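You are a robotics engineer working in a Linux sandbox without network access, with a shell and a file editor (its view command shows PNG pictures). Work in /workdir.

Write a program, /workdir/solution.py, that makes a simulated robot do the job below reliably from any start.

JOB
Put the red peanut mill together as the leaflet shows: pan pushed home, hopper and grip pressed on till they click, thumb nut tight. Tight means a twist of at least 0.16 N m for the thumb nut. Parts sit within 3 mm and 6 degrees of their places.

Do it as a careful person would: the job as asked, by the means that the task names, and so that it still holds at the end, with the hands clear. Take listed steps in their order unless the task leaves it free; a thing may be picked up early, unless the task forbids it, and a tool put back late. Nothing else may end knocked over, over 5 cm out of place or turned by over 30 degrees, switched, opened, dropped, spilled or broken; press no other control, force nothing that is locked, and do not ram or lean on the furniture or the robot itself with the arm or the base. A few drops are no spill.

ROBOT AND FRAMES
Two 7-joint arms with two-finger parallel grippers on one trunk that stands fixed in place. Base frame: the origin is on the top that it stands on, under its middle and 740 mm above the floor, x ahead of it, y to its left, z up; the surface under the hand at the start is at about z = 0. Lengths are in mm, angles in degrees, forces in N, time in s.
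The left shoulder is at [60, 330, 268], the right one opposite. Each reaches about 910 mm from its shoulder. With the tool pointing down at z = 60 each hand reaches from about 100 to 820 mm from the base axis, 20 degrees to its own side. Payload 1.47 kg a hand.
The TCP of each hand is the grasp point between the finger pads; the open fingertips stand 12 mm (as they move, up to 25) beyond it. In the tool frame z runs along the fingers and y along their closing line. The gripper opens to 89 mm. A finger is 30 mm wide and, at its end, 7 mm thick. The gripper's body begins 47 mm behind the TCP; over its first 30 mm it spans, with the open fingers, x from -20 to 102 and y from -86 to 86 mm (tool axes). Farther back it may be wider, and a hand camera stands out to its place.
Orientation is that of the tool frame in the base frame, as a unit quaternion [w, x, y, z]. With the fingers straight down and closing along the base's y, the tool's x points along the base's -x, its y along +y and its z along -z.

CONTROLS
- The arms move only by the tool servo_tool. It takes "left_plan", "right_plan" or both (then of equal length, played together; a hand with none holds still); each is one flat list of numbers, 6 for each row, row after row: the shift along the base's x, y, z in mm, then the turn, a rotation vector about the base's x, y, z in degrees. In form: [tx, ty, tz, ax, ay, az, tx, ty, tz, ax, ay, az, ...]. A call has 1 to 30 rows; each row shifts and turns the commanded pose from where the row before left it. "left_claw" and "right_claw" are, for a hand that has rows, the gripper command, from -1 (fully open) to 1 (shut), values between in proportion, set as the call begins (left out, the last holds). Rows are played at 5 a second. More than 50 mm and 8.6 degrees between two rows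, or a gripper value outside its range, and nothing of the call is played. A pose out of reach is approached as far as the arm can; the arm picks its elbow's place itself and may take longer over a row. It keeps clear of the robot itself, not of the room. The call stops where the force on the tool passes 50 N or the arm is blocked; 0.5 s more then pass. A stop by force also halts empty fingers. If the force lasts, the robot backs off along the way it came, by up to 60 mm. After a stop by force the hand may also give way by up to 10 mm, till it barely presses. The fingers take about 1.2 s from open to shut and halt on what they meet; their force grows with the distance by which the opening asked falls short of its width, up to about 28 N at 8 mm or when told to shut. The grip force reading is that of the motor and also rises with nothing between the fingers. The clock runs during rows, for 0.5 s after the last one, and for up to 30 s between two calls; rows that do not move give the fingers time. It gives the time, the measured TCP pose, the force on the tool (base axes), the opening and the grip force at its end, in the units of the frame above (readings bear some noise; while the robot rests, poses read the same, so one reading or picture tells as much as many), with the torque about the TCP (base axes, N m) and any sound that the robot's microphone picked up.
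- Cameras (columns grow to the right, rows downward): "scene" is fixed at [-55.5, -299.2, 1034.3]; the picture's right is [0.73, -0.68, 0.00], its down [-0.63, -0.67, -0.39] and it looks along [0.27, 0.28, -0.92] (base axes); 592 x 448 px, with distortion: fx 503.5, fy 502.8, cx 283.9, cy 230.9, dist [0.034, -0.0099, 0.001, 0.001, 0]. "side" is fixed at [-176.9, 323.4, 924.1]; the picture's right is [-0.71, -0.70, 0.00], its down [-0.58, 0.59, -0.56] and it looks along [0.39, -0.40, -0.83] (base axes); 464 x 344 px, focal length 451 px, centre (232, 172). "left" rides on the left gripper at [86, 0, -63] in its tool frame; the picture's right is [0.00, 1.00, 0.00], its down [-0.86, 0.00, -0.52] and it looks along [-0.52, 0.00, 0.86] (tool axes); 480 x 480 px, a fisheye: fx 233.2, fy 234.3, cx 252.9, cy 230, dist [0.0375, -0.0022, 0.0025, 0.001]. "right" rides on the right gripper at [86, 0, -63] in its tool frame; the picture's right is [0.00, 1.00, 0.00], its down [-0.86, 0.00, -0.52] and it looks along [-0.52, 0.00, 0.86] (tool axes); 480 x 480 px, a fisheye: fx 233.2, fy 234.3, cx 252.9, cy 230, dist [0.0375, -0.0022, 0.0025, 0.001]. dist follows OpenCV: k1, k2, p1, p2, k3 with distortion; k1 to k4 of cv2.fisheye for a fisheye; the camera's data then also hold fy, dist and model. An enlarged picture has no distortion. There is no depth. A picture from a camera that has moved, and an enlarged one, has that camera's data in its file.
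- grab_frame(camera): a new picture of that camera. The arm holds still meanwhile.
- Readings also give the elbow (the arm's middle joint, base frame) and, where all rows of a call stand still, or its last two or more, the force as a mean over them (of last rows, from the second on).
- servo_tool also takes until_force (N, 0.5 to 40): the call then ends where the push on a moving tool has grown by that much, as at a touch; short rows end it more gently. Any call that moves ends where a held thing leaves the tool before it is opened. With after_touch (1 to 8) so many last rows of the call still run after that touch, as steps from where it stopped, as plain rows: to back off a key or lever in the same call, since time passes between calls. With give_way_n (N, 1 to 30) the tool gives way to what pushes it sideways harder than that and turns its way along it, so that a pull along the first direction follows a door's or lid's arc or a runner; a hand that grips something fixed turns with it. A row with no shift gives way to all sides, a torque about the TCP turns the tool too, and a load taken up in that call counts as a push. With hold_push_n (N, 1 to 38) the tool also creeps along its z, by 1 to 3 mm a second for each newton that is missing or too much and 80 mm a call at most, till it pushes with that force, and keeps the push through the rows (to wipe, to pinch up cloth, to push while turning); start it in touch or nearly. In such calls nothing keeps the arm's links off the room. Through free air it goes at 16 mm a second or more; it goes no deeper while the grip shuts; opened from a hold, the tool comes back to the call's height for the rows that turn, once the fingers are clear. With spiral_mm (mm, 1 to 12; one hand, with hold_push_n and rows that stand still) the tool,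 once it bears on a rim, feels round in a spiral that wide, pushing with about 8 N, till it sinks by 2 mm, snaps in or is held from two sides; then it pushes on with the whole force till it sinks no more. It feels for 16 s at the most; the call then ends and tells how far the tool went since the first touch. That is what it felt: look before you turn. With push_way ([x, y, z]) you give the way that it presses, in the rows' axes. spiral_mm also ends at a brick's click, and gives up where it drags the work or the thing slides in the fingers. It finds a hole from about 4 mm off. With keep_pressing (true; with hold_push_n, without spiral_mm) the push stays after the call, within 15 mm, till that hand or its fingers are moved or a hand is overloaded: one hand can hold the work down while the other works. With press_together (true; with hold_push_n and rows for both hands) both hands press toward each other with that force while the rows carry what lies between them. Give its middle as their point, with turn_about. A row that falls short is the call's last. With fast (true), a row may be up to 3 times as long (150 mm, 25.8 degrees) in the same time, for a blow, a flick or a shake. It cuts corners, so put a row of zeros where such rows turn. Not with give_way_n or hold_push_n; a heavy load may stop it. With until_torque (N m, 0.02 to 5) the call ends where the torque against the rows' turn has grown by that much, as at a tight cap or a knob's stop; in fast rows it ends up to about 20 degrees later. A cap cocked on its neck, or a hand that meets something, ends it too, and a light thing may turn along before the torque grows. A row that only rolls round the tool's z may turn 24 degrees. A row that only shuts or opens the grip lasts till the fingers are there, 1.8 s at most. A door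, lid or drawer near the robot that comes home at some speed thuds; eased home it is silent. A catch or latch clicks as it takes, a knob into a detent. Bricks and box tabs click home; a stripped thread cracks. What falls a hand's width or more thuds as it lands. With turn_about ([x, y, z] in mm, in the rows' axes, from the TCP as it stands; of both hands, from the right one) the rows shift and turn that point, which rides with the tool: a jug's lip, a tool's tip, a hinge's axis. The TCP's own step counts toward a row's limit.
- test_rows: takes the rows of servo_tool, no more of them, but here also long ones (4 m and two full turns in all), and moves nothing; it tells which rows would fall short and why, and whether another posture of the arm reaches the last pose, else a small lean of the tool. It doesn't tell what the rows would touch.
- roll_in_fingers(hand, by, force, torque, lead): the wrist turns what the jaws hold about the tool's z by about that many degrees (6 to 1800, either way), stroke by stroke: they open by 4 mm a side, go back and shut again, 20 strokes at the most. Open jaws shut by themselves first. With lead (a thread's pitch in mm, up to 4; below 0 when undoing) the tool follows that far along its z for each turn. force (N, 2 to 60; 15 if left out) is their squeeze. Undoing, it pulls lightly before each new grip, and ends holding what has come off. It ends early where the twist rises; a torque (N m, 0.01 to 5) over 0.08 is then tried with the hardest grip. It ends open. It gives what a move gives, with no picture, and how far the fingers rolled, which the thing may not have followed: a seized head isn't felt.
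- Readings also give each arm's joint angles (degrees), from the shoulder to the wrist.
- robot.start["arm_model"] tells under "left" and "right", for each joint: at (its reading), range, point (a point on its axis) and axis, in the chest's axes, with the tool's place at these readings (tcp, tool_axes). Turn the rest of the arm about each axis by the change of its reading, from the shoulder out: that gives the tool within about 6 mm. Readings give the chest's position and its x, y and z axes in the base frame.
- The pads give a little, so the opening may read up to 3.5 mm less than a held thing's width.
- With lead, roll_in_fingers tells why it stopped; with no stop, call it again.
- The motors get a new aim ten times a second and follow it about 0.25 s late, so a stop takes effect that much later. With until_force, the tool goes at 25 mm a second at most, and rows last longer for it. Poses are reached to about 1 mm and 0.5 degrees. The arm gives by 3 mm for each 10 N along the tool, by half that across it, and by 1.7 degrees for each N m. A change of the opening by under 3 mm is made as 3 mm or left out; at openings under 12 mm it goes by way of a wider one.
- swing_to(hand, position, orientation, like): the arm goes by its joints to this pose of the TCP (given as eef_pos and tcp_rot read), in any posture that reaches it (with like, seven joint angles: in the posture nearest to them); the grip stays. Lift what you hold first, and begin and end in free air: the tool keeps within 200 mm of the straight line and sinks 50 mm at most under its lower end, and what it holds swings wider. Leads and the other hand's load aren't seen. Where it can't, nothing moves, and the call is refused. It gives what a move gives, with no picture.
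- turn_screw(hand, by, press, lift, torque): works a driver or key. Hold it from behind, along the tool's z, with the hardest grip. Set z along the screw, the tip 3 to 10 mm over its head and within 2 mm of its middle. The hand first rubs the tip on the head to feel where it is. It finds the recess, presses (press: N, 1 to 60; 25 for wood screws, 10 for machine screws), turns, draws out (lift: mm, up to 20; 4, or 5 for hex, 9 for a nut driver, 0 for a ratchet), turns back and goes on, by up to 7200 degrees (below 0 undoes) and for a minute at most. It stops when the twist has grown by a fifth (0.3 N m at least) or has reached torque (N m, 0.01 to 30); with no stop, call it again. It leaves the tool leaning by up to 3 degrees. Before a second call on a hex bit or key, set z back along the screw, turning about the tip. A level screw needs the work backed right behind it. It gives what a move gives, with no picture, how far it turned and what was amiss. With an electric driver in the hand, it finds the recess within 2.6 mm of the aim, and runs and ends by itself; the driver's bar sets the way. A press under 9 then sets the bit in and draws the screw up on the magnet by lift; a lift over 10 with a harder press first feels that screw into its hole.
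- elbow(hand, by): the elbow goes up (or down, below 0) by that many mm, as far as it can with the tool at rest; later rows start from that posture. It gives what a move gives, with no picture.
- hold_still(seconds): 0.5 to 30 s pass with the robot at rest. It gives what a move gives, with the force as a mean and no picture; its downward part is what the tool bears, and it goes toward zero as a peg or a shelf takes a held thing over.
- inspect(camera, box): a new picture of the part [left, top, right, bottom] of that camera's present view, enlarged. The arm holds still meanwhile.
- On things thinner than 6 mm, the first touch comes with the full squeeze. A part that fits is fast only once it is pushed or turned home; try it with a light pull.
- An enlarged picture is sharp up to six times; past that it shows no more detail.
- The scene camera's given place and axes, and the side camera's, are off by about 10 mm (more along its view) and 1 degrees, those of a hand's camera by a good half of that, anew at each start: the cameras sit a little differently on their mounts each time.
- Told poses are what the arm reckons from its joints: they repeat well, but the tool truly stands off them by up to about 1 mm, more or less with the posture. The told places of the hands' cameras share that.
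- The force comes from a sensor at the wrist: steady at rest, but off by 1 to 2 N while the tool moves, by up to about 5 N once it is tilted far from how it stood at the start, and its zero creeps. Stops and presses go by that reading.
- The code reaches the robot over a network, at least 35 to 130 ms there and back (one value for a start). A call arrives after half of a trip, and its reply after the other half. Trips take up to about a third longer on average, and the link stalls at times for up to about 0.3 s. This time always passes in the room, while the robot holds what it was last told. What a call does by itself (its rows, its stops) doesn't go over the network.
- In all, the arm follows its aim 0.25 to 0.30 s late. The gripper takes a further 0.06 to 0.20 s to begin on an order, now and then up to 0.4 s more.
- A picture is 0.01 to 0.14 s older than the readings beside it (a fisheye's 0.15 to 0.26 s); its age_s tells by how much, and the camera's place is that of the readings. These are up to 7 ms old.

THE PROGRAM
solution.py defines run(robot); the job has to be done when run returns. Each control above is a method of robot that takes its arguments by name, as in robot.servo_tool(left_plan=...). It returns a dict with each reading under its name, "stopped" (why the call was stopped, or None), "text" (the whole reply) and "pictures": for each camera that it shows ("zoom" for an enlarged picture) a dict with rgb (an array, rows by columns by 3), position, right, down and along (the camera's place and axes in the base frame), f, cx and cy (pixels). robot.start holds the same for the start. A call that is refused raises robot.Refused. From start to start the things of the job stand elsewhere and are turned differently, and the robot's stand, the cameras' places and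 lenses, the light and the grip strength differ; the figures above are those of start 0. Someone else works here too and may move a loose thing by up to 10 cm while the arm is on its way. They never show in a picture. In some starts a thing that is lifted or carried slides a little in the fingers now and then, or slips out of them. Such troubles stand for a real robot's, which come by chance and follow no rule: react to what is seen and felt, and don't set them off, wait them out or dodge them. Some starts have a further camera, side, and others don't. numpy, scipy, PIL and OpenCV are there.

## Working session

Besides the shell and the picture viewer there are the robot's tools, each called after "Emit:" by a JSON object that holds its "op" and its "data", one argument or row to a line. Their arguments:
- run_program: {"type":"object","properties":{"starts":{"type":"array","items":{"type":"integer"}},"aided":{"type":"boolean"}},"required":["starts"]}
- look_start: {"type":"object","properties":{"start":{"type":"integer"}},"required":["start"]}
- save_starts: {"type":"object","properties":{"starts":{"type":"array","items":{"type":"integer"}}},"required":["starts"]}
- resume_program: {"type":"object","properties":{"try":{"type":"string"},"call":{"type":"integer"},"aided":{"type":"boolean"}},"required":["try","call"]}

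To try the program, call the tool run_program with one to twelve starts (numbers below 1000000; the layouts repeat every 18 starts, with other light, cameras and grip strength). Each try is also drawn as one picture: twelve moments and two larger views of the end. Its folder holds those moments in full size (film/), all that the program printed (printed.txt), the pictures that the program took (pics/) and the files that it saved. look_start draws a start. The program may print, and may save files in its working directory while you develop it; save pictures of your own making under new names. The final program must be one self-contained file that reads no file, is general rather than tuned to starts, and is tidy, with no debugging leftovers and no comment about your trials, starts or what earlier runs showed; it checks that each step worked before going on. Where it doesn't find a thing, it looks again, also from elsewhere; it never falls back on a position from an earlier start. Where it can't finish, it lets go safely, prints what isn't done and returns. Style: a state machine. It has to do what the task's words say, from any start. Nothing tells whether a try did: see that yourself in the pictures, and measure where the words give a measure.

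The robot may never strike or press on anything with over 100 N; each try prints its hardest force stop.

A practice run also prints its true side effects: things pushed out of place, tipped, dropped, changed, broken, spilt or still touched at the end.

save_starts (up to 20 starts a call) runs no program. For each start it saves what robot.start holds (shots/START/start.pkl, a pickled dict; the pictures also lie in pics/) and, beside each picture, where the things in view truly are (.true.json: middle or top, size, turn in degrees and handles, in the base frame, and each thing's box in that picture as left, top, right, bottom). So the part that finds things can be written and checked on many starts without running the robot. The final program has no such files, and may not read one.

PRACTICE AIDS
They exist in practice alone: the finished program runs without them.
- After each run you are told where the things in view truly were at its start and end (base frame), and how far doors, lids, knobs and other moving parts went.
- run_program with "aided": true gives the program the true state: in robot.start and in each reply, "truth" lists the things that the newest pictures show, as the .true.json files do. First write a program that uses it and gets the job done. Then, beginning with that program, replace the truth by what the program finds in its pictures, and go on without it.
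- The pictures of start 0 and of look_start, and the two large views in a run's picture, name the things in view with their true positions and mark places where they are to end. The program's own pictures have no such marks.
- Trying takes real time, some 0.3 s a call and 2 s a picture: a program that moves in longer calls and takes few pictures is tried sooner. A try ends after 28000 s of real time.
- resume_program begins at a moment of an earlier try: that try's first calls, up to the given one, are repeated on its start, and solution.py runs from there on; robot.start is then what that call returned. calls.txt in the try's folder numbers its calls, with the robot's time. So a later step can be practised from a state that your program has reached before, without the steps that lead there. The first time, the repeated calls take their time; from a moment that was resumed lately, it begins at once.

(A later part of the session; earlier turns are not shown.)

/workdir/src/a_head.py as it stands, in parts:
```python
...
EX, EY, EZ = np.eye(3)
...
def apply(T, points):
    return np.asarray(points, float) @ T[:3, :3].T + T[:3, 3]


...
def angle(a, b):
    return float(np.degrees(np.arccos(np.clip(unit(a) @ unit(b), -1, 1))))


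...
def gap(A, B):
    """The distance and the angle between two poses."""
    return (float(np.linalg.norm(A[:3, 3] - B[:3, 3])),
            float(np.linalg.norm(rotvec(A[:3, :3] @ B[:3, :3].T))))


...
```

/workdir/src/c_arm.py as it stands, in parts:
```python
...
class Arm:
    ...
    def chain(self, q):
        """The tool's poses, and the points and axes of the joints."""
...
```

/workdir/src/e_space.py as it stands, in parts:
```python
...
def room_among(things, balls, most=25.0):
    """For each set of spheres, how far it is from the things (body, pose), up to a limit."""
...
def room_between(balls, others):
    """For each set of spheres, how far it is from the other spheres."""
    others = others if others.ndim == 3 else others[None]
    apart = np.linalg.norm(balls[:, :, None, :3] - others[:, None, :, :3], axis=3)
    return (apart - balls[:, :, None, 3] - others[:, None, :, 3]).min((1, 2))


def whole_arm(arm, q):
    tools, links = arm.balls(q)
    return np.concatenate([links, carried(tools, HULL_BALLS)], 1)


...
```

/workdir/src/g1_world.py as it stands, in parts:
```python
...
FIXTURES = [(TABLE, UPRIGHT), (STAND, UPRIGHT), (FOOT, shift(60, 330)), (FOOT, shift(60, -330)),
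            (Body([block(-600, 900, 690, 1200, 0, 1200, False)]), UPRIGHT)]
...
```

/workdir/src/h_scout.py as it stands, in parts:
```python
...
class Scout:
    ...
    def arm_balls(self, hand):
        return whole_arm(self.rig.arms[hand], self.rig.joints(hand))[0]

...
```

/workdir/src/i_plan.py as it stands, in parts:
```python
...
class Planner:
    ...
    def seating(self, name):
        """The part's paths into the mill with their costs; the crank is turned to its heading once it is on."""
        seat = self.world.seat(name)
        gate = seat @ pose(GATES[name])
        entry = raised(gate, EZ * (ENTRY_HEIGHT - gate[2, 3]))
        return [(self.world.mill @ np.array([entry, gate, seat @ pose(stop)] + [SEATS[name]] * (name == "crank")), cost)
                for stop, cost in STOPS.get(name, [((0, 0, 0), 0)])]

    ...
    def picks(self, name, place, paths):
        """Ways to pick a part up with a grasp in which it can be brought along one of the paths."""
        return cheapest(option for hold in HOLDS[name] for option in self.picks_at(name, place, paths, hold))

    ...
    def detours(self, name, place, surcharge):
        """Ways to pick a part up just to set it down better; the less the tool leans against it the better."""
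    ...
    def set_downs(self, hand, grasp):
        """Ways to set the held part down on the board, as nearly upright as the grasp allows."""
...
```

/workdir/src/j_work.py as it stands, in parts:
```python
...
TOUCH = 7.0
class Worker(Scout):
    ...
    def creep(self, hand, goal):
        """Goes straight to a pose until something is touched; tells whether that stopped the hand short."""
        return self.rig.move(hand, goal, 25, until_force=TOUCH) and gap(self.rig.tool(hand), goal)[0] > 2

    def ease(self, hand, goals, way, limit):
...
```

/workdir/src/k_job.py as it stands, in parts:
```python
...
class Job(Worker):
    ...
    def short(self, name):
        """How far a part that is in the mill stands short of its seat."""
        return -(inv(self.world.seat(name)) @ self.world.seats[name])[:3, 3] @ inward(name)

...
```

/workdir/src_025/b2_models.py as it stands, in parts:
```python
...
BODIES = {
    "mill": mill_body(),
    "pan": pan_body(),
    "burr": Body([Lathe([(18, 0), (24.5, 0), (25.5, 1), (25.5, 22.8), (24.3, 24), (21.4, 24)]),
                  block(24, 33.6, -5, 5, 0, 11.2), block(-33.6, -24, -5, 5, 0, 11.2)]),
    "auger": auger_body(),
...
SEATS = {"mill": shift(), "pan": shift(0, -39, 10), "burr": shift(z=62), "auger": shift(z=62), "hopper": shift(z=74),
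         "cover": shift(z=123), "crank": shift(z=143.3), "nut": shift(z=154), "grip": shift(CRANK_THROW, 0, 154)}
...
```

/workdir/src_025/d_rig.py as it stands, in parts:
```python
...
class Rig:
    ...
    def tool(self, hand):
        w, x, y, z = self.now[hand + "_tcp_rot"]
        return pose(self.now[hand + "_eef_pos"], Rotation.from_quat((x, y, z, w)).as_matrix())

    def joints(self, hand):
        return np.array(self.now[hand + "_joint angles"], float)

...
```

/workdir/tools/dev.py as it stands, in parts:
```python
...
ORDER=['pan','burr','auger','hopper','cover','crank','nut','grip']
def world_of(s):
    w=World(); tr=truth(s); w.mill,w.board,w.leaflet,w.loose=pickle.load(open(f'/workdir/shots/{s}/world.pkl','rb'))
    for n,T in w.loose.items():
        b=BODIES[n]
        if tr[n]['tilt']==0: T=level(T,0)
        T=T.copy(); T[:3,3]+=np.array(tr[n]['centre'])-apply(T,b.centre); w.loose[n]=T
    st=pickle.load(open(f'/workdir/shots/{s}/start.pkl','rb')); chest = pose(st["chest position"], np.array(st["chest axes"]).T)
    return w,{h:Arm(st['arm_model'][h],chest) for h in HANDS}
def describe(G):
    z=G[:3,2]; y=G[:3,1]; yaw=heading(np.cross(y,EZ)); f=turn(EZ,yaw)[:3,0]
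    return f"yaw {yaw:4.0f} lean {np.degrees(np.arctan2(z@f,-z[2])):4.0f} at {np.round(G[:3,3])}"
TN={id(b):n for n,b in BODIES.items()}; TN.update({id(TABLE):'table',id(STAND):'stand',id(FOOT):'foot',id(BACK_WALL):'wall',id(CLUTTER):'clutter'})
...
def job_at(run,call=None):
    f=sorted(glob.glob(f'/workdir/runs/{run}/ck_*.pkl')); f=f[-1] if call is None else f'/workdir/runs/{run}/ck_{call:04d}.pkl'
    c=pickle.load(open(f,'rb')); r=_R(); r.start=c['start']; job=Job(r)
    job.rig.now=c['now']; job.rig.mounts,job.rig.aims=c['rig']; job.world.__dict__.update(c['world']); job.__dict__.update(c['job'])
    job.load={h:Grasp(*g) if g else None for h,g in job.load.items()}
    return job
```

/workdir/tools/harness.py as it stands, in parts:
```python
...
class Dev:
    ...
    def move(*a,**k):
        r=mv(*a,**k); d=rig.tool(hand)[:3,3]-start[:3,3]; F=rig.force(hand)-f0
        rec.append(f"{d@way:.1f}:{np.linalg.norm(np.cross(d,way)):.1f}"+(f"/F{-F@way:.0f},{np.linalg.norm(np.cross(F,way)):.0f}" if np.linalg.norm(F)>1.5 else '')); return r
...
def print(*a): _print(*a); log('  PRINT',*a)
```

```bash
cd /workdir; cat src/h_scout.py tools/harness.py tools/mk.sh; cat tools/dev.py
```

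```text
# ---------------------------------------------------------------- moving and looking

class Scout:
    """Moves the arms through free air and looks at things."""

    def __init__(self, rig, world):
        self.rig, self.world = rig, world
        self.load = dict.fromkeys(HANDS)

    def balls(self, hand):
        balls = gripper_balls(self.rig.opening(hand))
        if self.load[hand]:
            name, grasp, _ = self.load[hand]
            balls = np.vstack([balls, carried(inv(grasp), body_balls(BODIES[name]))[0]])
        return balls

    def arm_balls(self, hand):
        return whole_arm(self.rig.arms[hand], self.rig.joints(hand))[0]

    def travel(self, hand, posture):
        """Swings to a posture; tells whether there was a way."""
        router = Router(self.rig.arms[hand], self.world.hazards(), self.balls(hand), self.arm_balls(other(hand)))
        route = router.route(self.rig.joints(hand), posture)
        try:
            for stop in route or ():
                self.rig.swing(hand, stop)
        except Refusal:
            return False
        return route is not None

    def aim(self, hand, point, distances, slants, dislike=None, shun=None):
        """Points the camera at a point; slant is the line of sight's angle from the vertical.

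        dislike gives a cost for each camera place; shun are spheres that the arm has to leave room for.
        """
        arm, mount, things = self.rig.arms[hand], self.rig.mounts[hand], self.world.hazards()
        sight = unit(mount[:3, :3] @ (0, -0.3, 1))
        tools = np.array([pose(point) @ tool_down((0, 0, 0), yaw, slant - angle(sight, EZ)) @
                          pose(-mount[:3, 3] - distance * sight)
                          for yaw in range(0, 360, 20) for slant in slants for distance in distances])
        tools = tools[room_among(things, carried(tools, self.balls(hand))) > 20]
        if not len(tools):
            return False
        costs, postures = reach(arm, tools[:, None], things)
        others = self.arm_balls(other(hand))
        others = others if shun is None else np.vstack([others, shun])
        costs[room_between(whole_arm(arm, postures), others) < 25] = np.inf
        eyes = (tools @ mount)[:, :3, 3]
        line = point + np.linspace(0.25, 1, 16)[:, None] * (eyes - point)[:, None]
        line = np.concatenate([line, np.full((*line.shape[:2], 1), 6.0)], 2)
        screens = [(body, at) for body, at in things if body is not PARTS_LAYER]
        costs += 3 * (room_among(screens, line) < 0) + 3 * (room_between(line, others) < -10)
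        costs += np.abs(postures - self.rig.joints(hand)).max(1) / 400 + (dislike(eyes) if dislike else 0)
        return any(self.travel(hand, postures[i]) for i in np.argsort(costs)[:5] if np.isfinite(costs[i]))

    def retire(self, hand):
        """Takes an arm out to its own side."""
        return self.aim(hand, np.array([330, 400 * side(hand), 0.0]), [380, 440], (0, 12))

    def lookout(self, point):
        """The hand that is to look at a point; the other arm goes aside if it is near."""
        hand = HANDS[int(point[1] < 0)]
        hand = other(hand) if self.load[hand] else hand
        if np.linalg.norm((self.arm_balls(other(hand))[7:, :2] - point[:2]), axis=1).min() < 280:
            self.retire(other(hand))
        return hand

    def overview(self, hand, x, y):
        """A view of a patch of the table with the tool's pose, if the hand can get there."""
        point = np.array([x, y, 0.0])
        if not self.aim(hand, point, [400], (-8, 0, 8, 16), lambda eyes: np.hypot(*(eyes - point)[:, :2].T) / 150):
            return []
        return [(hand, self.rig.tool(hand), self.rig.look(hand, point, 220))]

    def sweep(self):
        """Overviews of the whole bench."""
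        for hand in HANDS + HANDS[:1]:
            if abs(self.rig.tool(hand)[1, 3]) < 300:
                self.retire(hand)
        shots = []
        for hand in HANDS:
            shots += [shot for x, y in ((400, 110), (140, 110), (150, 370), (400, 370))
                      for shot in self.overview(hand, x, y * side(hand))]
        return shots

    def searches(self, point):
        """Sets of overviews: first round the point where a thing was last seen, then of the whole bench."""
        if point is not None:
            hand = self.lookout(point)
            yield [view for aside in (-60, 60) for _, _, view in self.overview(hand, point[0], point[1] + aside)]
        yield [view for _, _, view in self.sweep()]

    def calibrate(self, hand):
        """Finds out how the camera truly sits on the hand, from the mill as seen from several sides."""
        sightings = []
        for bearing, slant in ((0, 45), (-70, 40), (70, 40), (180, 8)):
            point = apply(self.world.mill, (0, -15, 60))
            wanted = turn(EZ, bearing + 90 * side(hand))[:2, 0]
            if self.aim(hand, point, [270, 320], [slant], lambda eyes: -8 * unit((eyes - point)[:, :2]) @ wanted):
                view = self.rig.look(hand, point, 115)
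                fit = Fit(self.world.assembly(), self.world.mill, [view], (9, 9, 9, 0.8, 0.8, 2))
                if fit.score > 0.3:
                    sightings.append((self.rig.tool(hand), fit))
        self.retire(hand)
        if len(sightings) < 3:
            raise Trouble(f"the {hand} camera didn't see the mill from enough sides")
        mount, mill, miss = solve_mount(sightings, self.rig.mounts[hand], self.world.mill)
        if miss > 1.5:
            raise Trouble(f"the {hand} camera's views of the mill don't agree")
        self.rig.mounts[hand], self.world.mill = mount, mill

    def close_views(self, point, radius, front=(0, 0, 0)):
        """Two views of a point from different sides, and from its front if it has one."""
        views, hand = [], self.lookout(point)

        def dislike(eyes):
            lines = unit((eyes - point) * (1, 1, 0))
            alike = sum(6 * np.abs(lines[:, :2] @ unit((view.eye - point)[:2]) + 0.3) for view in views)
            return alike + (eyes - point)[:, 2] / 60 + 8 * np.maximum(0, 0.3 - lines @ front)

        for _ in range(2):
            if self.aim(hand, point, [215, 260, 310], [22, 35], dislike):
                views.append(self.rig.look(hand, point, radius))
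        return views

    def examine(self, name, guess, again=True):
        """The part's pose if a close look finds it at about the guess."""
        body, point, things = BODIES[name], apply(guess, BODIES[name].centre), self.world.things(name)
        views = self.close_views(point, body.radius + 25)
        chart = Chart(views, point[:2] + np.array([(-90, -90), (90, 90)]))
        guesses = [guess] + [fit.pose for fit in find_part(name, chart, views, self.world, 2)[:2]]
        fit = best_fit(body, guesses, views, (2, 2, 2, 7, 7, 4), things)
        for _ in range(3 if fit.score > 0.15 else 0):
            turns = [(EX, 16), (EX, -16), (EY, 16), (EY, -16), (EZ, 180)]
            rival = best_fit(body, [fit.pose @ turn(*each, body.centre) for each in turns], views, (2, 2, 2, 6, 6, 4), things)
            if rival.score < fit.score + 0.02:
                break
            fit = rival
        if fit.score < 0.35:
            return None
        if np.linalg.norm(apply(fit.pose, body.centre) - point) > 22:
            return self.examine(name, fit.pose, False) if again else None
        return fit.pose if min(fit.scores) > 0.22 else None

    def locate(self, name, views, chart, count=4):
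        """Looks closely at the places where the views seem to show the part; tells whether it was at one."""
        for fit in find_part(name, chart, views, self.world, count)[:count]:
            found = self.examine(name, fit.pose)
            if found is not None:
                self.world.loose[name] = found
                return True
        return False

# ======== dev harness ========
import pickle,time,sys,os,glob
RESUME=None   # (try, call)
STOP_AFTER=None
np.set_printoptions(precision=1,suppress=True,linewidth=200)
_T0=time.time(); LOG=[]
def log(*a): LOG.append(' '.join(map(str,a))); open('log.txt','a').write(LOG[-1]+'\n')
class Dev:
    def __init__(s,robot): s.r=robot; s.Refused=robot.Refused; s.start=robot.start; s.n=0; s.t=0
    def __getattr__(s,name):
        def f(**k):
            try: r=getattr(s.r,name)(**k)
            except s.Refused as e: log('   REFUSED',name,e,np.round(k.get('like',0))); raise
            s.n+=1; s.t=r.get('time',s.t)
            extra=[l for l in r['text'].split('\n') if not l.startswith(('left','right','chest','time','truth','head pan','stops so far'))]
            h=k.get('hand') or ('left' if 'left_plan' in k else 'right')
            if name=='servo_tool' and (extra or k.get(h+'_claw')==1):
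                log('   >',s.n,h[0],[e.replace('the force on the tool changed by as much as was asked','touch').split(';')[0][:110] for e in extra] or '','p',r[h+'_eef_pos'],'F',r[h+'_force'],'w',r[h+'_width'])
            elif extra and name not in('grab_frame','inspect'): log('   >',s.n,name,[e[:110] for e in extra])
            if name=='swing_to':
                d=np.abs(np.array(r[k['hand']+'_joint angles'])-k['like']).max()
                if d>12: log('   POSTURE OFF',s.n,np.round(k['like']),r[k['hand']+'_joint angles'])
            return r
        return f
_NAMES={id(b):n for n,b in BODIES.items()}; _NAMES[id(SQUARE)]='square'
_DEV=[None]; _CNT=Counter()
def overlay(tag,fit):
    pieces,views,others,guess=fit.args; ims=[]
    for v in views:
        s=420/v.rgb.shape[1]; im=cv2.resize((255*(v.rgb[:,:,::-1]/255.)**0.8).astype(np.uint8),None,fx=s,fy=s,interpolation=cv2.INTER_AREA)
        sets=[(pieces,fit.pose,others,(0,255,0))]
        if _DEV[0].world.mill is not None and tag not in('examine','confirm'): sets.append((_DEV[0].world.assembly(_DEV[0].part),_DEV[0].world.mill,[(pieces[0][0],fit.pose)],(255,255,0)))
        for p,T,o,col in sets:
            rows=visible_edges(p,T,v,o,350)
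            if len(rows):
                for a,b in (v.project(rows[:,:3])+.5)*s-.5: cv2.circle(im,(int(a*16),int(b*16)),10,col,-1,cv2.LINE_AA,4)
        ims.append(cv2.resize(im,(420,420)))
    n=f"{_DEV[0].rig.robot.n:04d}_{_NAMES[id(pieces[0][0])]}_{tag}"
    if ims: cv2.imwrite(n+'.jpg',np.hstack(ims))
    pickle.dump(dict(views=[(cv2.imencode('.png',v.rgb)[1],v.camera,v.focal,v.middle,[a for b,a in v.screens]) for v in views],pose=fit.pose,guess=guess,others=[(_NAMES[id(b)],a) for b,a in others if id(b) in _NAMES]),open(n+'.pkl','wb'))
_FITS=[]
_init=Fit.__init__
def _fit(self,pieces,guess,views,spread,others=(),*a,**k):
    _init(self,pieces,guess,views,spread,others,*a,**k); self.args=(pieces,views,list(others),guess); _FITS.append(self); del _FITS[:-40]
Fit.__init__=_fit
def _d(a,b,frame=None):
    R=np.eye(3) if frame is None else frame[:3,:3].T
    return f"{R@(a[:3,3]-b[:3,3])} {R@rotvec(a@inv(b))}"
def wrapm(cls,name,after):
    f=getattr(cls,name)
    def g(self,*a,**k):
        _FITS.clear(); r=None
        try: r=f(self,*a,**k); return r
        finally: after(self,r,*a,**k)
    g.__name__=name; setattr(cls,name,g)
def _best(body):
    fs=[f for f in _FITS if f.args[0][0][0] is body and f.args[1]]
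    return max([f for f in fs if f.args[1][0] is fs[-1].args[1][0]],key=lambda f:f.score) if fs else None
def _anchors(): return ' '.join(f"[{f.score:.2f}/{f.points} {(apply(f.pose@inv(f.args[3]),f.pivot)-f.pivot)}]" for f in _FITS if f.args[0][0][0] is BODIES['mill'])
def _report(tag,body,self):
    f=_best(body)
    if f: log(f"   {tag} {self.rig.robot.n} {_NAMES[id(body)]} {np.round(f.scores,2).tolist()} n{f.points}",_d(f.pose,f.args[3],self.world.mill) if tag!='examine' else f"{apply(f.pose,body.centre)} tilt {angle(f.pose[:3,2],EZ):.0f} yaw {heading(f.pose[:3,0]):.0f}",_anchors()); overlay(tag,f)
wrapm(Scout,'examine',lambda s,r,n,*g:_report('examine',BODIES[n],s))
wrapm(Worker,'confirm',lambda s,r,h,n,p:_report('confirm',BODIES[n],s))
wrapm(Worker,'measure',lambda s,r,*a:_report('measure',BODIES[s.part],s))
wrapm(Job,'sits',lambda s,r,*a:_report('verify',BODIES[s.part],s))
wrapm(Job,'gauge',lambda s,r:(_report('gauge',SQUARE,s),log('   square',round(s.world.square,1))))
def _begun(s,o,*a,**k):
    if o:
        d=o.detail
        if isinstance(d,Grasp):
            G=d.pose; z=G[:3,2]; yaw=heading(np.cross(G[:3,1],EZ)); d=f"w{d.width:.0f} yaw {yaw:.0f} lean {np.degrees(np.arctan2(z@turn(EZ,yaw)[:3,0],-z[2])):.0f} at {G[:3,3]}"
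        elif isinstance(d,np.ndarray): d=f"to {(inv(s.world.mill)@d[2])[:3,3]} tilt {angle(d[2][:3,2],EZ):.0f}"
        log(f"   begin {o.hand} cost {o.cost:.1f} {d} q {o.posture.round().astype(int).tolist()}")
wrapm(Worker,'begin',_begun)
_ease=Worker.ease
def _e(self,hand,goals,way,limit):
    start=goals[-1] if limit<3.5 or limit==8 else goals[min(1,len(goals)-1)]
    rig=self.rig; mv=rig.move; rec=[]; f0=rig.force(hand); R=self.world.mill[:3,:3].T
    def move(*a,**k):
        r=mv(*a,**k); d=rig.tool(hand)[:3,3]-start[:3,3]; F=rig.force(hand)-f0
        rec.append(f"{d@way:.1f}:{np.linalg.norm(np.cross(d,way)):.1f}"+(f"/F{-F@way:.0f},{np.linalg.norm(np.cross(F,way)):.0f}" if np.linalg.norm(F)>1.5 else '')); return r
    rig.move=move
    try: return _ease(self,hand,goals,way,limit)
    finally: del rig.move; log('   ease',rig.robot.n,' '.join(rec))
Worker.ease=_e
_sm=solve_mount
def solve_mount(s,*a):
    r=_sm(s,*a); log('   mount',len(s),[round(f.score,2) for _,f in s],'miss',round(r[2],2)); return r
def _anch(s,r,views,point,name,place):
    fs=[f for f in _FITS if f.args[0][0][0] is BODIES['crank']]
    if fs and name!='crank': f=fs[-1]; log(f"   crank {np.round(f.scores,2).tolist()} n{f.points}",_d(f.pose,s.world.mill@SEATS['crank'],s.world.mill))
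_an=Worker.anchor
def _a2(s,*a):
    try: return _an(s,*a)
    finally: _anch(s,None,*a)
Worker.anchor=_a2
wrapm(Job,'follow_mill',lambda s,r:log('   mill',s.world.mill[:3,3],round(heading(s.world.mill[:3,0]),1),[round(f.score,2) for f in _FITS[-3:]]))
_SKIP=('rig','world','planner')
def run(robot):
    dev=Dev(robot); state=None
    if RESUME:
        c=pickle.load(open(f'/workdir/runs/{RESUME[0]}/ck_{RESUME[1]:04d}.pkl','rb')); dev.start=c['start']; dev.n=RESUME[1]
    first={k:v for k,v in dev.start.items() if k!='pictures'}; first['pictures']={h:dev.start['pictures'][h] for h in HANDS}
    job=_DEV[0]=Job(dev); state=job.survey
    if RESUME:
        job.rig.now=c['now']; job.rig.mounts,job.rig.aims=c['rig']; job.world.__dict__.update(c['world']); job.__dict__.update(c['job']); state=getattr(job,c['state'])
        job.load={h:Grasp(*g) if g else None for h,g in job.load.items()}
    while state:
        j={k:v for k,v in job.__dict__.items() if k not in _SKIP}; j['load']={h:tuple(g) if g else None for h,g in job.load.items()}
        if not os.path.exists(f'ck_{dev.n:04d}.pkl'): pickle.dump(dict(start=first,now={k:v for k,v in job.rig.now.items() if k!='pictures'},rig=(job.rig.mounts,job.rig.aims),world=job.world.__dict__,job=j,state=state.__name__),open(f'ck_{dev.n:04d}.pkl','wb'))
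        if state.__name__!='choose': log(f"{dev.n} {job.part} {state.__name__} (sim {dev.t:.0f}, real {time.time()-_T0:.0f})")
        before=sum(job.setbacks.values()); state=job.advance(state)
        if sum(job.setbacks.values())>before: log('!! TROUBLE')
        if STOP_AFTER and job.done(STOP_AFTER) and state.__name__=='choose': break
    log('end',dev.n,'sim',dev.t,'real',round(time.time()-_T0),dict(job.setbacks),'mill',job.world.mill[:3,3],round(heading(job.world.mill[:3,0]),1))
_print=print
def print(*a): _print(*a); log('  PRINT',*a)
#!/bin/bash
# usage: mk.sh [try call] ; STOP=part
cd /workdir; cat src/*.py tools/harness.py > solution.py
[ -n "$1" ] && sed -i "s/^RESUME=None.*/RESUME=('$1',$2)/" solution.py
[ -n "$STOP" ] && sed -i "s/^STOP_AFTER=None/STOP_AFTER='$STOP'/" solution.py
python3 -c "import ast;ast.parse(open('solution.py').read())" && echo built
import glob,pickle,time,sys,json,inspect,os
SRC=sorted(glob.glob('/workdir/src/*.py'))
for _f in SRC: exec(compile(open(_f).read(),_f,'exec'))
np.set_printoptions(precision=2,suppress=True,linewidth=170)
def told(p):
    u,_,v=np.linalg.svd(np.c_[p['right'],p['down'],p['along']]); return pose(p['position'],u@v)
def old_view(f,he=None):
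    p=pickle.load(open(f,'rb')); C=told(p)
    x=np.load(f"/workdir/runs/004_start0/he_{p['cam'][0]}.npy") if he is None else he
    v=View(p,C@twist(np.r_[x[:3],x[3:]/300])); v.p=p; return v
def draw(view,pieces,T,others=(),size=480,off=None,im=None,col=(0,255,0),gain=1.3):
    s=size/view.rgb.shape[1]
    if im is None: im=cv2.resize((255*(view.rgb[:,:,::-1]/255.)**(1/gain)).astype(np.uint8),None,fx=s,fy=s,interpolation=cv2.INTER_CUBIC)
    rows=visible_edges(pieces,T,view,others)
    if len(rows):
      for u,v in (view.project(rows[:,:3])+.5)*s-.5: cv2.circle(im,(int(u*16),int(v*16)),12,col,-1,cv2.LINE_AA,4)
    return im
def tile(ims,cols,out='/workdir/view/a.png'):
    H=max(i.shape[0] for i in ims);W=max(i.shape[1] for i in ims)
    ims=[np.pad(i,((0,H-i.shape[0]),(0,W-i.shape[1]),(0,0))) for i in ims]
    while len(ims)%cols: ims.append(np.zeros_like(ims[0]))
    cv2.imwrite(out,np.vstack([np.hstack(ims[i:i+cols]) for i in range(0,len(ims),cols)]))
def label(im,t,y=14): cv2.putText(im,t,(3,y),0,0.45,(0,0,0),3);cv2.putText(im,t,(3,y),0,0.45,(0,255,255),1); return im
def load_view(f):
    t=pickle.load(open(f,'rb')); return View({'rgb':t[0],'f':t[2][0],'fy':t[2][1],'cx':t[3][0],'cy':t[3][1]},t[1])
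I4=np.eye(4)
NAMES={'peanut mill':'mill','catch pan':'pan','ring burr':'burr','auger':'auger','hopper cover':'cover','crank':'crank','hopper':'hopper','thumb nut':'nut','crank grip':'grip','mill leaflet':'leaflet','mill board':'board'}
def truth(s):
    return {NAMES[t['name']]:t for f in glob.glob(f'/workdir/shots/{s}/pics/000_*.true.json') for t in json.load(open(f))['things'] if t['name'] in NAMES}
def survey(s):
    f=sorted(glob.glob(f'/workdir/runs/*_start{s}/survey.pkl'))[-1]; d=pickle.load(open(f,'rb'))
    d['views']=[View({'rgb':rgb,'f':fo[0],'fy':fo[1],'cx':m[0],'cy':m[1]},T@d['mounts'][h],gripper_screens(T,88.8)) for h,T,rgb,fo,m in d['shots']]
    return d
ORDER=['pan','burr','auger','hopper','cover','crank','nut','grip']
def world_of(s):
    w=World(); tr=truth(s); w.mill,w.board,w.leaflet,w.loose=pickle.load(open(f'/workdir/shots/{s}/world.pkl','rb'))
    for n,T in w.loose.items():
        b=BODIES[n]
        if tr[n]['tilt']==0: T=level(T,0)
        T=T.copy(); T[:3,3]+=np.array(tr[n]['centre'])-apply(T,b.centre); w.loose[n]=T
    st=pickle.load(open(f'/workdir/shots/{s}/start.pkl','rb')); chest = pose(st["chest position"], np.array(st["chest axes"]).T)
    return w,{h:Arm(st['arm_model'][h],chest) for h in HANDS}
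def describe(G):
    z=G[:3,2]; y=G[:3,1]; yaw=heading(np.cross(y,EZ)); f=turn(EZ,yaw)[:3,0]
    return f"yaw {yaw:4.0f} lean {np.degrees(np.arctan2(z@f,-z[2])):4.0f} at {np.round(G[:3,3])}"
TN={id(b):n for n,b in BODIES.items()}; TN.update({id(TABLE):'table',id(STAND):'stand',id(FOOT):'foot',id(BACK_WALL):'wall',id(CLUTTER):'clutter'})
def worst(things,poses,balls):
    poses=list(poses); r=[(min(room_among([t],carried(p,balls))[0] for p in poses),TN.get(id(t[0]),'?')) for t in things]; r.sort(); return f'{r[0][1]} {r[0][0]:.1f}'
def explain(arms,o,things,opening):
    arm=arms[o.hand]; q=[o.posture]
    for T in o.way[1:]: q.append(arm.solve(T[None],q[-1],12)[0][0])
    q=np.array(q); b=whole_arm(arm,q); r=sorted((room_among([t],b[:,3:11]).min(),TN.get(id(t[0]),'?')) for t in things)[0]
    return f"pads {worst(things,stations(o.way[None]),pad_balls(opening))}; shell {worst(things,stations(o.way[None]),shell_balls(opening))}; strain {arm.strain(q).max():.1f} links {r[1]} {r[0]:.0f} self {room_between(b[:,8:],b[:,:3]).min()+10:.0f} q {q[-1].round().astype(int).tolist()}"
class _R:
    Refused=Exception
def job_at(run,call=None):
    f=sorted(glob.glob(f'/workdir/runs/{run}/ck_*.pkl')); f=f[-1] if call is None else f'/workdir/runs/{run}/ck_{call:04d}.pkl'
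    c=pickle.load(open(f,'rb')); r=_R(); r.start=c['start']; job=Job(r)
    job.rig.now=c['now']; job.rig.mounts,job.rig.aims=c['rig']; job.world.__dict__.update(c['world']); job.__dict__.update(c['job'])
    job.load={h:Grasp(*g) if g else None for h,g in job.load.items()}
    return job
```

```bash
cd /workdir; cat tools/t_plan.py; ls runs | tail -8
```

```text
exec(open('/workdir/tools/dev.py').read())
for s in map(int,sys.argv[1:]):
    w,arms=world_of(s); P=Planner(arms,w); line=f'{s:2d}'; notes=[]; t0=time.time()
    for n in ORDER:
        o=P.picks(n,w.loose[n],P.seating(n)); at=w.loose[n]
        if not o or o[0].cost>7:
            d=P.detours(n,at,3); w.loose.pop(n); sd=P.set_downs(d[0].hand,d[0].detail) if d else []
            notes.append(f"   {n:6s} detour at {apply(at,BODIES[n].centre).round()} "+(f"{d[0].hand[0]} {d[0].cost:4.1f} w{d[0].detail.width} {describe(d[0].detail.pose)} {explain(arms,d[0],w.things(n),d[0].detail.width+GAPE)}" if d else 'NO PICK')+(f"\n        down {sd[0].cost:.1f} tilt {angle(sd[0].detail[-1][:3,2],EZ):.0f} at {sd[0].detail[-1][:3,3].round()} fit {[round(f.cost,1) for f in P.fittings(d[0].hand,d[0].detail)[:1]]}" if sd else ' NO DOWN'))
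        w.loose.pop(n,None)
        if o:
            f=P.fittings(o[0].hand,o[0].detail); short=0
            if f and n=='pan': short=-(inv(w.mill@w.seat(n))@f[0].detail[-1])[1,3].round()
            line+=f" {n[:3]} {o[0].hand[0]}{o[0].cost:4.1f}"+(f'/{f[0].cost:.0f}' if f else '!')
            if n in PUSHES: p=P.pushes(n,short); line+=f'p{p[0].cost:.0f}' if p else ' NOPUSH'
        else: line+=f' {n[:3]} NONE'
        w.seats[n]=SEATS[n]@turn(EY,3.5*(n=='crank'))
    print('\n'.join([line+f' {time.time()-t0:.0f}s']+notes),flush=True)
024_start1
025_start3
025_start8
026_start26
026_start27
026_start33
026_start34
grip0.npy
```

```bash
cd /workdir; cat > /tmp/t1.py <<'EOF'
exec(open('/workdir/tools/dev.py').read())
for s,n in ((8,'nut'),(15,'nut'),(12,'pan'),(9,'nut'),(16,'auger'),(1,'auger'),(10,'auger')):
    w,arms=world_of(s); P=Planner(arms,w)
    for m in ORDER[:ORDER.index(n)]: w.loose.pop(m); w.seats[m]=SEATS[m]
    at=w.loose[n]
    o=P.picks(n,at,P.seating(n))
    d=P.detours(n,at,3)
    print(s,n,apply(at,BODIES[n].centre).round(),'tilt',round(angle(at[:3,2],EZ)))
    for x in o[:4]: print('  P',x.hand[0],f'{x.cost:.1f}',x.detail.width,describe(x.detail.pose),x.posture.round())
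    seen=[]
    for x in d:
        if any(x.hand==y.hand and np.abs(x.posture-y.posture).max()<25 for y in seen): continue
        seen.append(x)
        if len(seen)>5: break
        w.loose.pop(n,None); sd=P.set_downs(x.hand,x.detail); w.loose[n]=at
        print('  D',x.hand[0],f'{x.cost:.1f}',x.detail.width,describe(x.detail.pose),x.posture.round(),[ (round(y.cost,1),round(angle(y.detail[-1][:3,2],EZ))) for y in sd[:1]])
EOF
python3 /tmp/t1.py
```

```text
8 nut [205. 353.  12.] tilt 49
  D r 7.7 26.8 yaw  -15 lean   60 at [-13.   4.  26.] [75. 39. -0. 76. 16. 56. 76.] [(np.float64(5.7), 15)]
  D r 8.6 26.8 yaw  165 lean  -75 at [-18.   5.  22.] [  65.   43.    6.   71.   27.   63. -115.] [(np.float64(6.4), 15)]
  D r 8.9 26.8 yaw  -30 lean   45 at [-10.   6.  31.] [ 86.  29.  -7.  97.  -2.  33. 102.] [(np.float64(2.6), 0)]
  D r 9.9 26.8 yaw  -30 lean   75 at [-17.  10.  27.] [66. 30.  7. 96. 43. 40. 56.] [(np.float64(7.9), 30)]
  D l 10.2 26.8 yaw   15 lean   75 at [-18.  -5.  22.] [ -8. -37. -14. 159.  -1.  86.  -9.] [(np.float64(8.2), 30)]
15 nut [498. 320.  12.] tilt 45
  D l 6.3 26.8 yaw  180 lean  -30 at [-17.   0.  25.] [ 13.  10. -13. 114.   3.  71.  -2.] [(np.float64(4.2), 15)]
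  D l 6.8 26.8 yaw  -15 lean   45 at [-9.  2. 29.] [  9.   2. -15. 126.  15.  55. 155.] [(np.float64(3.9), 15)]
  D l 7.2 26.8 yaw  150 lean  -45 at [-7.  4. 34.] [ -1.   8. -10. 119.  25.  64. -45.] [(np.float64(2.3), 0)]
  D l 8.1 26.8 yaw  -30 lean   15 at [-15.   9.  27.] [  5.  27. -12.  92.  10.  95. 143.] [(np.float64(4.6), 15)]
  D l 8.7 26.8 yaw  -30 lean   60 at [-12.   7.  31.] [  1.  -0. -14. 132.  38.  50. 123.] [(np.float64(6.2), 15)]
12 pan [117. 114.  25.] tilt 14
  P l 9.6 52 yaw   90 lean    0 at [-0.  2. 26.] [   7.  -45.   58.  146. -146.  -54.  145.]
  P l 11.0 14 yaw   90 lean  -15 at [ -0. -24.  42.] [  19.  -50.   45.  152. -140.  -47.  138.]
  P l 11.2 52 yaw   90 lean    0 at [-0. 26. 31.] [  16.  -44.   52.  149. -151.  -54.  149.]
  P l 12.2 14 yaw   90 lean    0 at [ -0. -24.  45.] [   1.  -46.   61.  140. -145.  -59.  143.]
  D l 8.1 52 yaw   90 lean   15 at [-0. 12. 26.] [ 89. -36.  -1. 159. -12.  68.  19.] [(np.float64(6.4), 15)]
  D l 8.4 52 yaw  -90 lean  -15 at [ 0. 19. 28.] [  98.  -39.   -9.  160.  -16.   70. -157.] [(np.float64(3.8), 0)]
  D l 11.9 52 yaw   90 lean    0 at [-0. 14. 26.] [  11.  -44.   55.  148. -148.  -53.  146.] [(np.float64(3.5), 0)]
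  D l 13.5 14 yaw  -90 lean   15 at [ -0. -20.  37.] [  31.  -42.   42.  151. -153.  -40.  -26.] [(np.float64(3.4), 0)]
9 nut [252. 431.   8.] tilt 0
  P l 12.0 26.8 yaw -165 lean    0 at [ 0.  0. 27.] [  42.  -29.  -53.  146.  152.  -55. -154.]
  D l 6.2 26.8 yaw -150 lean   30 at [ 3.  2. 30.] [-11. -18. -17. 146.  -3.  82.   6.] [(np.float64(1.3), 0)]
  D l 6.8 26.8 yaw -105 lean   30 at [ 1.  4. 30.] [-25. -25. -19. 152.   9.  77.  32.] [(np.float64(1.3), 0)]
  D r 6.9 26.8 yaw -105 lean  -30 at [-1. -4. 30.] [77. 48. -2. 70.  3. 32. -3.] [(np.float64(1.9), 0)]
  D l 7.0 26.8 yaw  150 lean   30 at [ 3. -2. 30.] [  5. -26. -13. 153. -22.  79. -25.] [(np.float64(1.3), 0)]
  D r 7.3 26.8 yaw  -75 lean  -30 at [ 1. -4. 30.] [ 69.  52.   6.  61.  18.  44. -45.] [(np.float64(1.9), 0)]
16 auger [ 126. -224.   15.] tilt 88
  P l 7.8 30.6 yaw  180 lean  -90 at [-21.   0.  48.] [ 86.  12.  -3. 116.   1.  43. -79.]
  P l 10.4 30.6 yaw -165 lean  -90 at [-22.  -6.  48.] [ 88.   3.  -3. 134. -10.  19. -68.]
  P r 20.4 30.6 yaw -165 lean  -90 at [-22.  -6.  48.] [ 90.  -6.  -6. 145. 171. -65.  71.]
  D l 8.8 18.8 yaw  180 lean -105 at [-19.   0.  71.] [ 76.  12.   6. 117.  22.  40. -96.] [(np.float64(7.4), 15)]
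  D l 9.0 18.8 yaw    0 lean  105 at [-19.   0.  71.] [ 79.  12.   2. 117.  23.  41.  83.] [(np.float64(10.6), 90)]
  D l 10.5 18.8 yaw  -30 lean  120 at [-19.  11.  64.] [69. 41.  4. 73. 30. 87. 89.] [(np.float64(10.8), 90)]
  D l 11.0 18.8 yaw  165 lean -135 at [-18.   5.  68.] [  63.   28.    7.   99.   48.   69. -114.] [(np.float64(11.5), 90)]
  D r 11.4 18.8 yaw -165 lean -135 at [-22.  -6.  63.] [  61.  -16.   -8.  151.    9.   95. -138.] [(np.float64(12.8), 90)]
1 auger [ 285. -304.   15.] tilt 96
  P r 7.7 30.6 yaw  180 lean  -60 at [-20.   0.  52.] [ -8. -32. -18. 160.  25.  70.  68.]
  P r 8.2 30.6 yaw    0 lean   60 at [-20.   0.  52.] [  -5.  -33.  -21.  160.   24.   69. -110.]
  P r 8.2 30.6 yaw  165 lean  -90 at [-22.   6.  48.] [ 11. -17. -14. 144.   5.  77.  96.]
  P l 8.9 30.6 yaw -165 lean  -90 at [-21.  -6.  48.] [ 77.  50.  -7.  54.  -2.  79. -28.]
  D l 8.8 18.8 yaw -165 lean -105 at [-21.  -6.  71.] [ 74.  40.  -4.  74.   3.  56. -31.] [(np.float64(8.8), 15)]
  D l 9.3 18.8 yaw   15 lean  105 at [-21.  -6.  71.] [ 76.  40.  -6.  74.   5.  56. 148.] [(np.float64(11.2), 90)]
  D r 10.0 18.8 yaw  165 lean -105 at [-23.   6.  70.] [ 17. -16. -14. 143.  -7.  79. 104.] [(np.float64(8.9), 15)]
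  D r 10.2 18.8 yaw  -15 lean  105 at [-23.   6.  70.] [ 17. -16. -14. 143.  -7.  79. -76.] [(np.float64(11.4), 90)]
  D l 10.8 18.8 yaw -150 lean -120 at [-20. -12.  63.] [ 80.  27.  -7. 105.  -5.  18. -28.] [(np.float64(11.8), 90)]
10 auger [ 180. -355.   15.] tilt 90
  P r 7.2 18.8 yaw  -30 lean   90 at [-20.  12.  76.] [ -3. -31. -17. 155.  -8.  87. -86.]
  P r 8.0 18.8 yaw  150 lean  -90 at [-20.  12.  76.] [ -6. -31. -14. 155.  -7.  86.  93.]
  P r 8.5 18.8 yaw  -15 lean   45 at [-22.   6.  75.] [ -39.  -31.  -23.  160.   14.   89. -126.]
  P r 18.1 30.6 yaw  -15 lean   75 at [-21.   6.  47.] [ -19.  -11.  -13.  148. -171.  -62.   73.]
  D l 10.4 18.8 yaw  165 lean -120 at [-22.   6.  64.] [ 66.  43.   9.  75.  31.  50. -48.] [(np.float64(12.1), 90)]
  D l 10.8 18.8 yaw  -15 lean  120 at [-22.   6.  64.] [ 68.  43.   6.  74.  33.  50. 131.] [(np.float64(11.6), 90)]
  D r 11.0 18.8 yaw  150 lean  -90 at [-20.  12.  76.] [ -6. -31. -14. 155.  -7.  86.  93.] [(np.float64(5.9), 0)]
  D r 11.1 18.8 yaw  -30 lean   90 at [-20.  12.  76.] [ -3. -31. -17. 155.  -8.  87. -86.] [(np.float64(11.7), 90)]
  D r 12.5 18.8 yaw  -15 lean   45 at [-22.   6.  75.] [ -39.  -31.  -23.  160.   14.   89. -126.] [(np.float64(2.8), 0)]
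```

```bash
cd /workdir; grep -n -i "refus" runs/*/log.txt | cut -c1-260 | head -30; tail -30 runs/026_start26/log.txt | cut -c1-250
```

```text
runs/026_start26/log.txt:143:   REFUSED swing_to it found no way there; nothing moved [ 86.  29.  -7.  96.  -1.  34. 102.]
runs/026_start26/log.txt:144:   REFUSED swing_to it found no way there; nothing moved [ 86.  29.  -7.  96.  -1.  34. 102.]
runs/026_start26/log.txt:151:   REFUSED swing_to it found no way there; nothing moved [ 85.  30.  -6.  95.   0.  35. 101.]
runs/026_start26/log.txt:152:   REFUSED swing_to it found no way there; nothing moved [ 85.  30.  -6.  95.   0.  35. 101.]
runs/026_start26/log.txt:159:   REFUSED swing_to it found no way there; nothing moved [ 85.  30.  -6.  95.   0.  35. 101.]
runs/026_start26/log.txt:160:   REFUSED swing_to it found no way there; nothing moved [ 85.  30.  -6.  95.   0.  35. 101.]
runs/026_start26/log.txt:167:   REFUSED swing_to it found no way there; nothing moved [ 85.  30.  -6.  95.   0.  35. 101.]
runs/026_start26/log.txt:168:   REFUSED swing_to it found no way there; nothing moved [ 85.  30.  -6.  95.   0.  35. 101.]
runs/026_start26/log.txt:175:   REFUSED swing_to it found no way there; nothing moved [ 85.  30.  -6.  95.   0.  35. 102.]
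runs/026_start26/log.txt:176:   REFUSED swing_to it found no way there; nothing moved [ 85.  30.  -6.  95.   0.  35. 102.]
runs/026_start26/log.txt:183:   REFUSED swing_to it found no way there; nothing moved [ 85.  30.  -6.  95.   0.  35. 101.]
runs/026_start26/log.txt:184:   REFUSED swing_to it found no way there; nothing moved [ 85.  30.  -6.  95.   0.  35. 101.]
runs/026_start26/log.txt:191:   REFUSED swing_to it found no way there; nothing moved [ 85.  30.  -6.  95.   0.  34. 101.]
runs/026_start26/log.txt:192:   REFUSED swing_to it found no way there; nothing moved [ 85.  30.  -6.  95.   0.  34. 101.]
runs/026_start26/log.txt:199:   REFUSED swing_to it found no way there; nothing moved [ 85.  30.  -6.  95.   0.  35. 101.]
runs/026_start26/log.txt:200:   REFUSED swing_to it found no way there; nothing moved [ 85.  30.  -6.  95.   0.  35. 101.]
   REFUSED swing_to it found no way there; nothing moved [ 85.  30.  -6.  95.   0.  35. 102.]
  PRINT nut, pick: no way was found
!! TROUBLE
541 nut recover (sim 817, real 941)
541 nut seek (sim 817, real 941)
   examine 553 nut [0.65, 0.74] n362 [205.  353.5  13.8] tilt 47 yaw -179 
553 nut pick (sim 833, real 956)
   REFUSED swing_to it found no way there; nothing moved [ 85.  30.  -6.  95.   0.  35. 101.]
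   REFUSED swing_to it found no way there; nothing moved [ 85.  30.  -6.  95.   0.  35. 101.]
  PRINT nut, pick: no way was found
!! TROUBLE
555 nut recover (sim 839, real 961)
555 nut seek (sim 839, real 961)
   examine 567 nut [0.64, 0.73] n364 [205.4 353.3  13.4] tilt 48 yaw -179 
567 nut pick (sim 856, real 976)
   REFUSED swing_to it found no way there; nothing moved [ 85.  30.  -6.  95.   0.  34. 101.]
   REFUSED swing_to it found no way there; nothing moved [ 85.  30.  -6.  95.   0.  34. 101.]
  PRINT nut, pick: no way was found
!! TROUBLE
569 nut recover (sim 863, real 981)
569 nut seek (sim 863, real 981)
   examine 581 nut [0.66, 0.74] n361 [205.1 353.4  13.8] tilt 47 yaw 171 
581 nut pick (sim 879, real 997)
   REFUSED swing_to it found no way there; nothing moved [ 85.  30.  -6.  95.   0.  35. 101.]
   REFUSED swing_to it found no way there; nothing moved [ 85.  30.  -6.  95.   0.  35. 101.]
  PRINT nut, pick: no way was found
!! TROUBLE
583 nut give_up (sim 886, real 1003)
  PRINT Not done: nut, grip
end 585 sim 890.2 real 1005 {'burr': 2, 'crank': 1, 'nut': 8} mill [340.6  39.7   8. ] 164.9
```

```bash
cd /workdir; sed -n 135,146p runs/026_start26/log.txt | cut -c1-220; ls runs/026_start26 | grep ck_ | tail -22 | tr '\n' ' '; cat > /tmp/t2.py <<'EOF'
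exec(open('/workdir/tools/dev.py').read())
job=job_at('026_start26',553)
arm=job.rig.arms['right']
for q in ([86,29,-7,96,-1,34,102],[75,39,0,76,16,56,76]):
    q=np.array(q,float); b=whole_arm(arm,q)
    print(arm.chain(q)[0][0][:3,3])
    for t in FIXTURES[:4]: print(TN.get(id(t[0])),np.array([room_among([t],b[:,i:i+1],200)[0] for i in range(b.shape[1])]).round())
    o=job.arm_balls('left'); print('other',np.array([room_between(b[:,i:i+1],o)[0] for i in range(b.shape[1])]).round())
print(job.rig.joints('left'),job.rig.joints('right'))
EOF
python3 /tmp/t2.py
```

```text
   measure 450 crank [0.5, 0.44] n568 [-0.4  0.6 -0.2] [ 1.6  1.8 -0.9] [0.49/819 [ 1.3 -1.   1.7]] [0.47/898 [-0.7  0.5  0.3]]
450 crank insert (sim 691, real 806)
   measure 454 crank [0.5, 0.5] n571 [-0.2  0.  -0.2] [-0.2 -0.   0.1] [0.49/739 [ 1.5 -1.1  1.5]] [0.53/505 [-0.   0.7  0. ]]
   ease 467 -23.5:0.6 -22.4:0.7 -20.4:0.6 -17.9:0.5 -16.5:0.6 -14.0:0.1 -12.2:0.5 -9.5:0.5 -6.1:0.6 -3.5:0.6 -1.6:0.0 -0.8:0.1/F2,1
   ease 477 -0.0:2.9 -0.1:2.3/F-0,2 -0.0:2.2/F-2,1 -0.0:2.2/F-1,1 -0.0:1.4/F-1,1 0.1:1.5 0.1:1.4 -0.1:0.8/F-2,1 -0.2:0.4/F-0,3 -0.1:0.1/F1,3
479 crank verify (sim 720, real 851)
   verify 482 crank [0.5, 0.57] n688 [ 0.1 -0.3  0.2] [ 0.3  3.7 -1.1] [0.56/514 [ 1.6 -0.6  1.8]] [0.50/724 [-0.6  1.1  0.6]]
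482 nut pick (sim 721, real 854)
   REFUSED swing_to it found no way there; nothing moved [ 86.  29.  -7.  96.  -1.  34. 102.]
   REFUSED swing_to it found no way there; nothing moved [ 86.  29.  -7.  96.  -1.  34. 102.]
  PRINT nut, pick: no way was found
!! TROUBLE
ck_0413.pkl ck_0428.pkl ck_0435.pkl ck_0442.pkl ck_0450.pkl ck_0479.pkl ck_0482.pkl ck_0485.pkl ck_0497.pkl ck_0499.pkl ck_0511.pkl ck_0513.pkl ck_0525.pkl ck_0527.pkl ck_0539.pkl ck_0541.pkl ck_0553.pkl ck_0555.pkl ck_0567.pkl ck_0569.pkl ck_0581.pkl ck_0583.pkl [185.82 331.04 165.32]
table [188. 200. 200. 200. 200. 200. 200. 200. 200. 200. 200. 123. 141. 161. 197. 200. 200. 200. 200.]
stand [200. 174. 132.  41.  14.  22.  54.  95. 134. 200. 200. 200. 200. 200. 200. 200. 200. 200. 200.]
foot [200. 200. 200. 200. 200. 200. 188. 125.  64.  48.  12.  17.  33.  14.  31. -12. 108. -10.   1.]
foot [-83. -34.  64. 133. 200. 200. 200. 200. 200. 200. 200. 200. 200. 200. 200. 200. 200. 200. 200.]
other [435. 378. 324. 233. 195. 161. 135.  97.  56.  49.  12.  42.  36.  14.   8. -28.  93. -40.  -5.]
[194.27 343.05 162.19]
table [188. 200. 200. 200. 200. 200. 200. 200. 200. 200. 200. 124. 134. 168. 187. 200. 190. 200. 200.]
stand [200. 166. 119.  44.  50.  77. 118. 165. 200. 200. 200. 200. 200. 200. 200. 200. 200. 200. 200.]
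foot [200. 200. 200. 200. 200. 200. 178. 126.  81.  93.  61.  29.  42.  39.  55.  25. 137.  12.  47.]
foot [-83. -44.  58. 130. 200. 200. 200. 200. 200. 200. 200. 200. 200. 200. 200. 200. 200. 200. 200.]
other [435. 374. 314. 227. 206. 184. 155. 121.  82.  77.  57.  51.  32.  34. -10.   9.  85.  -4.  39.]
[-38.5 -54.7 -15.5 154.9   3.6  90.9  53.5] [ 50.2   2.7  -2.7 111.6  10.9  71.   41.3]
```

```bash
cd /workdir; python3 - <<'EOF'
import re
p='src/j_work.py'; s=open(p).read()
s=s.replace('''        """Goes straight to a pose until something is touched; tells whether that stopped the hand short."""
        return self.rig.move(hand, goal, 25, until_force=TOUCH) and gap(self.rig.tool(hand), goal)[0] > 2
''','''        """Goes straight to a pose until something is touched; tells whether the hand fell short."""
        touched = self.rig.move(hand, goal, 25, until_force=TOUCH)
        return gap(self.rig.tool(hand), goal)[0] > (2 if touched else 4)
''')
open(p,'w').write(s)
EOF
tools/mk.sh
```

```text
built
```

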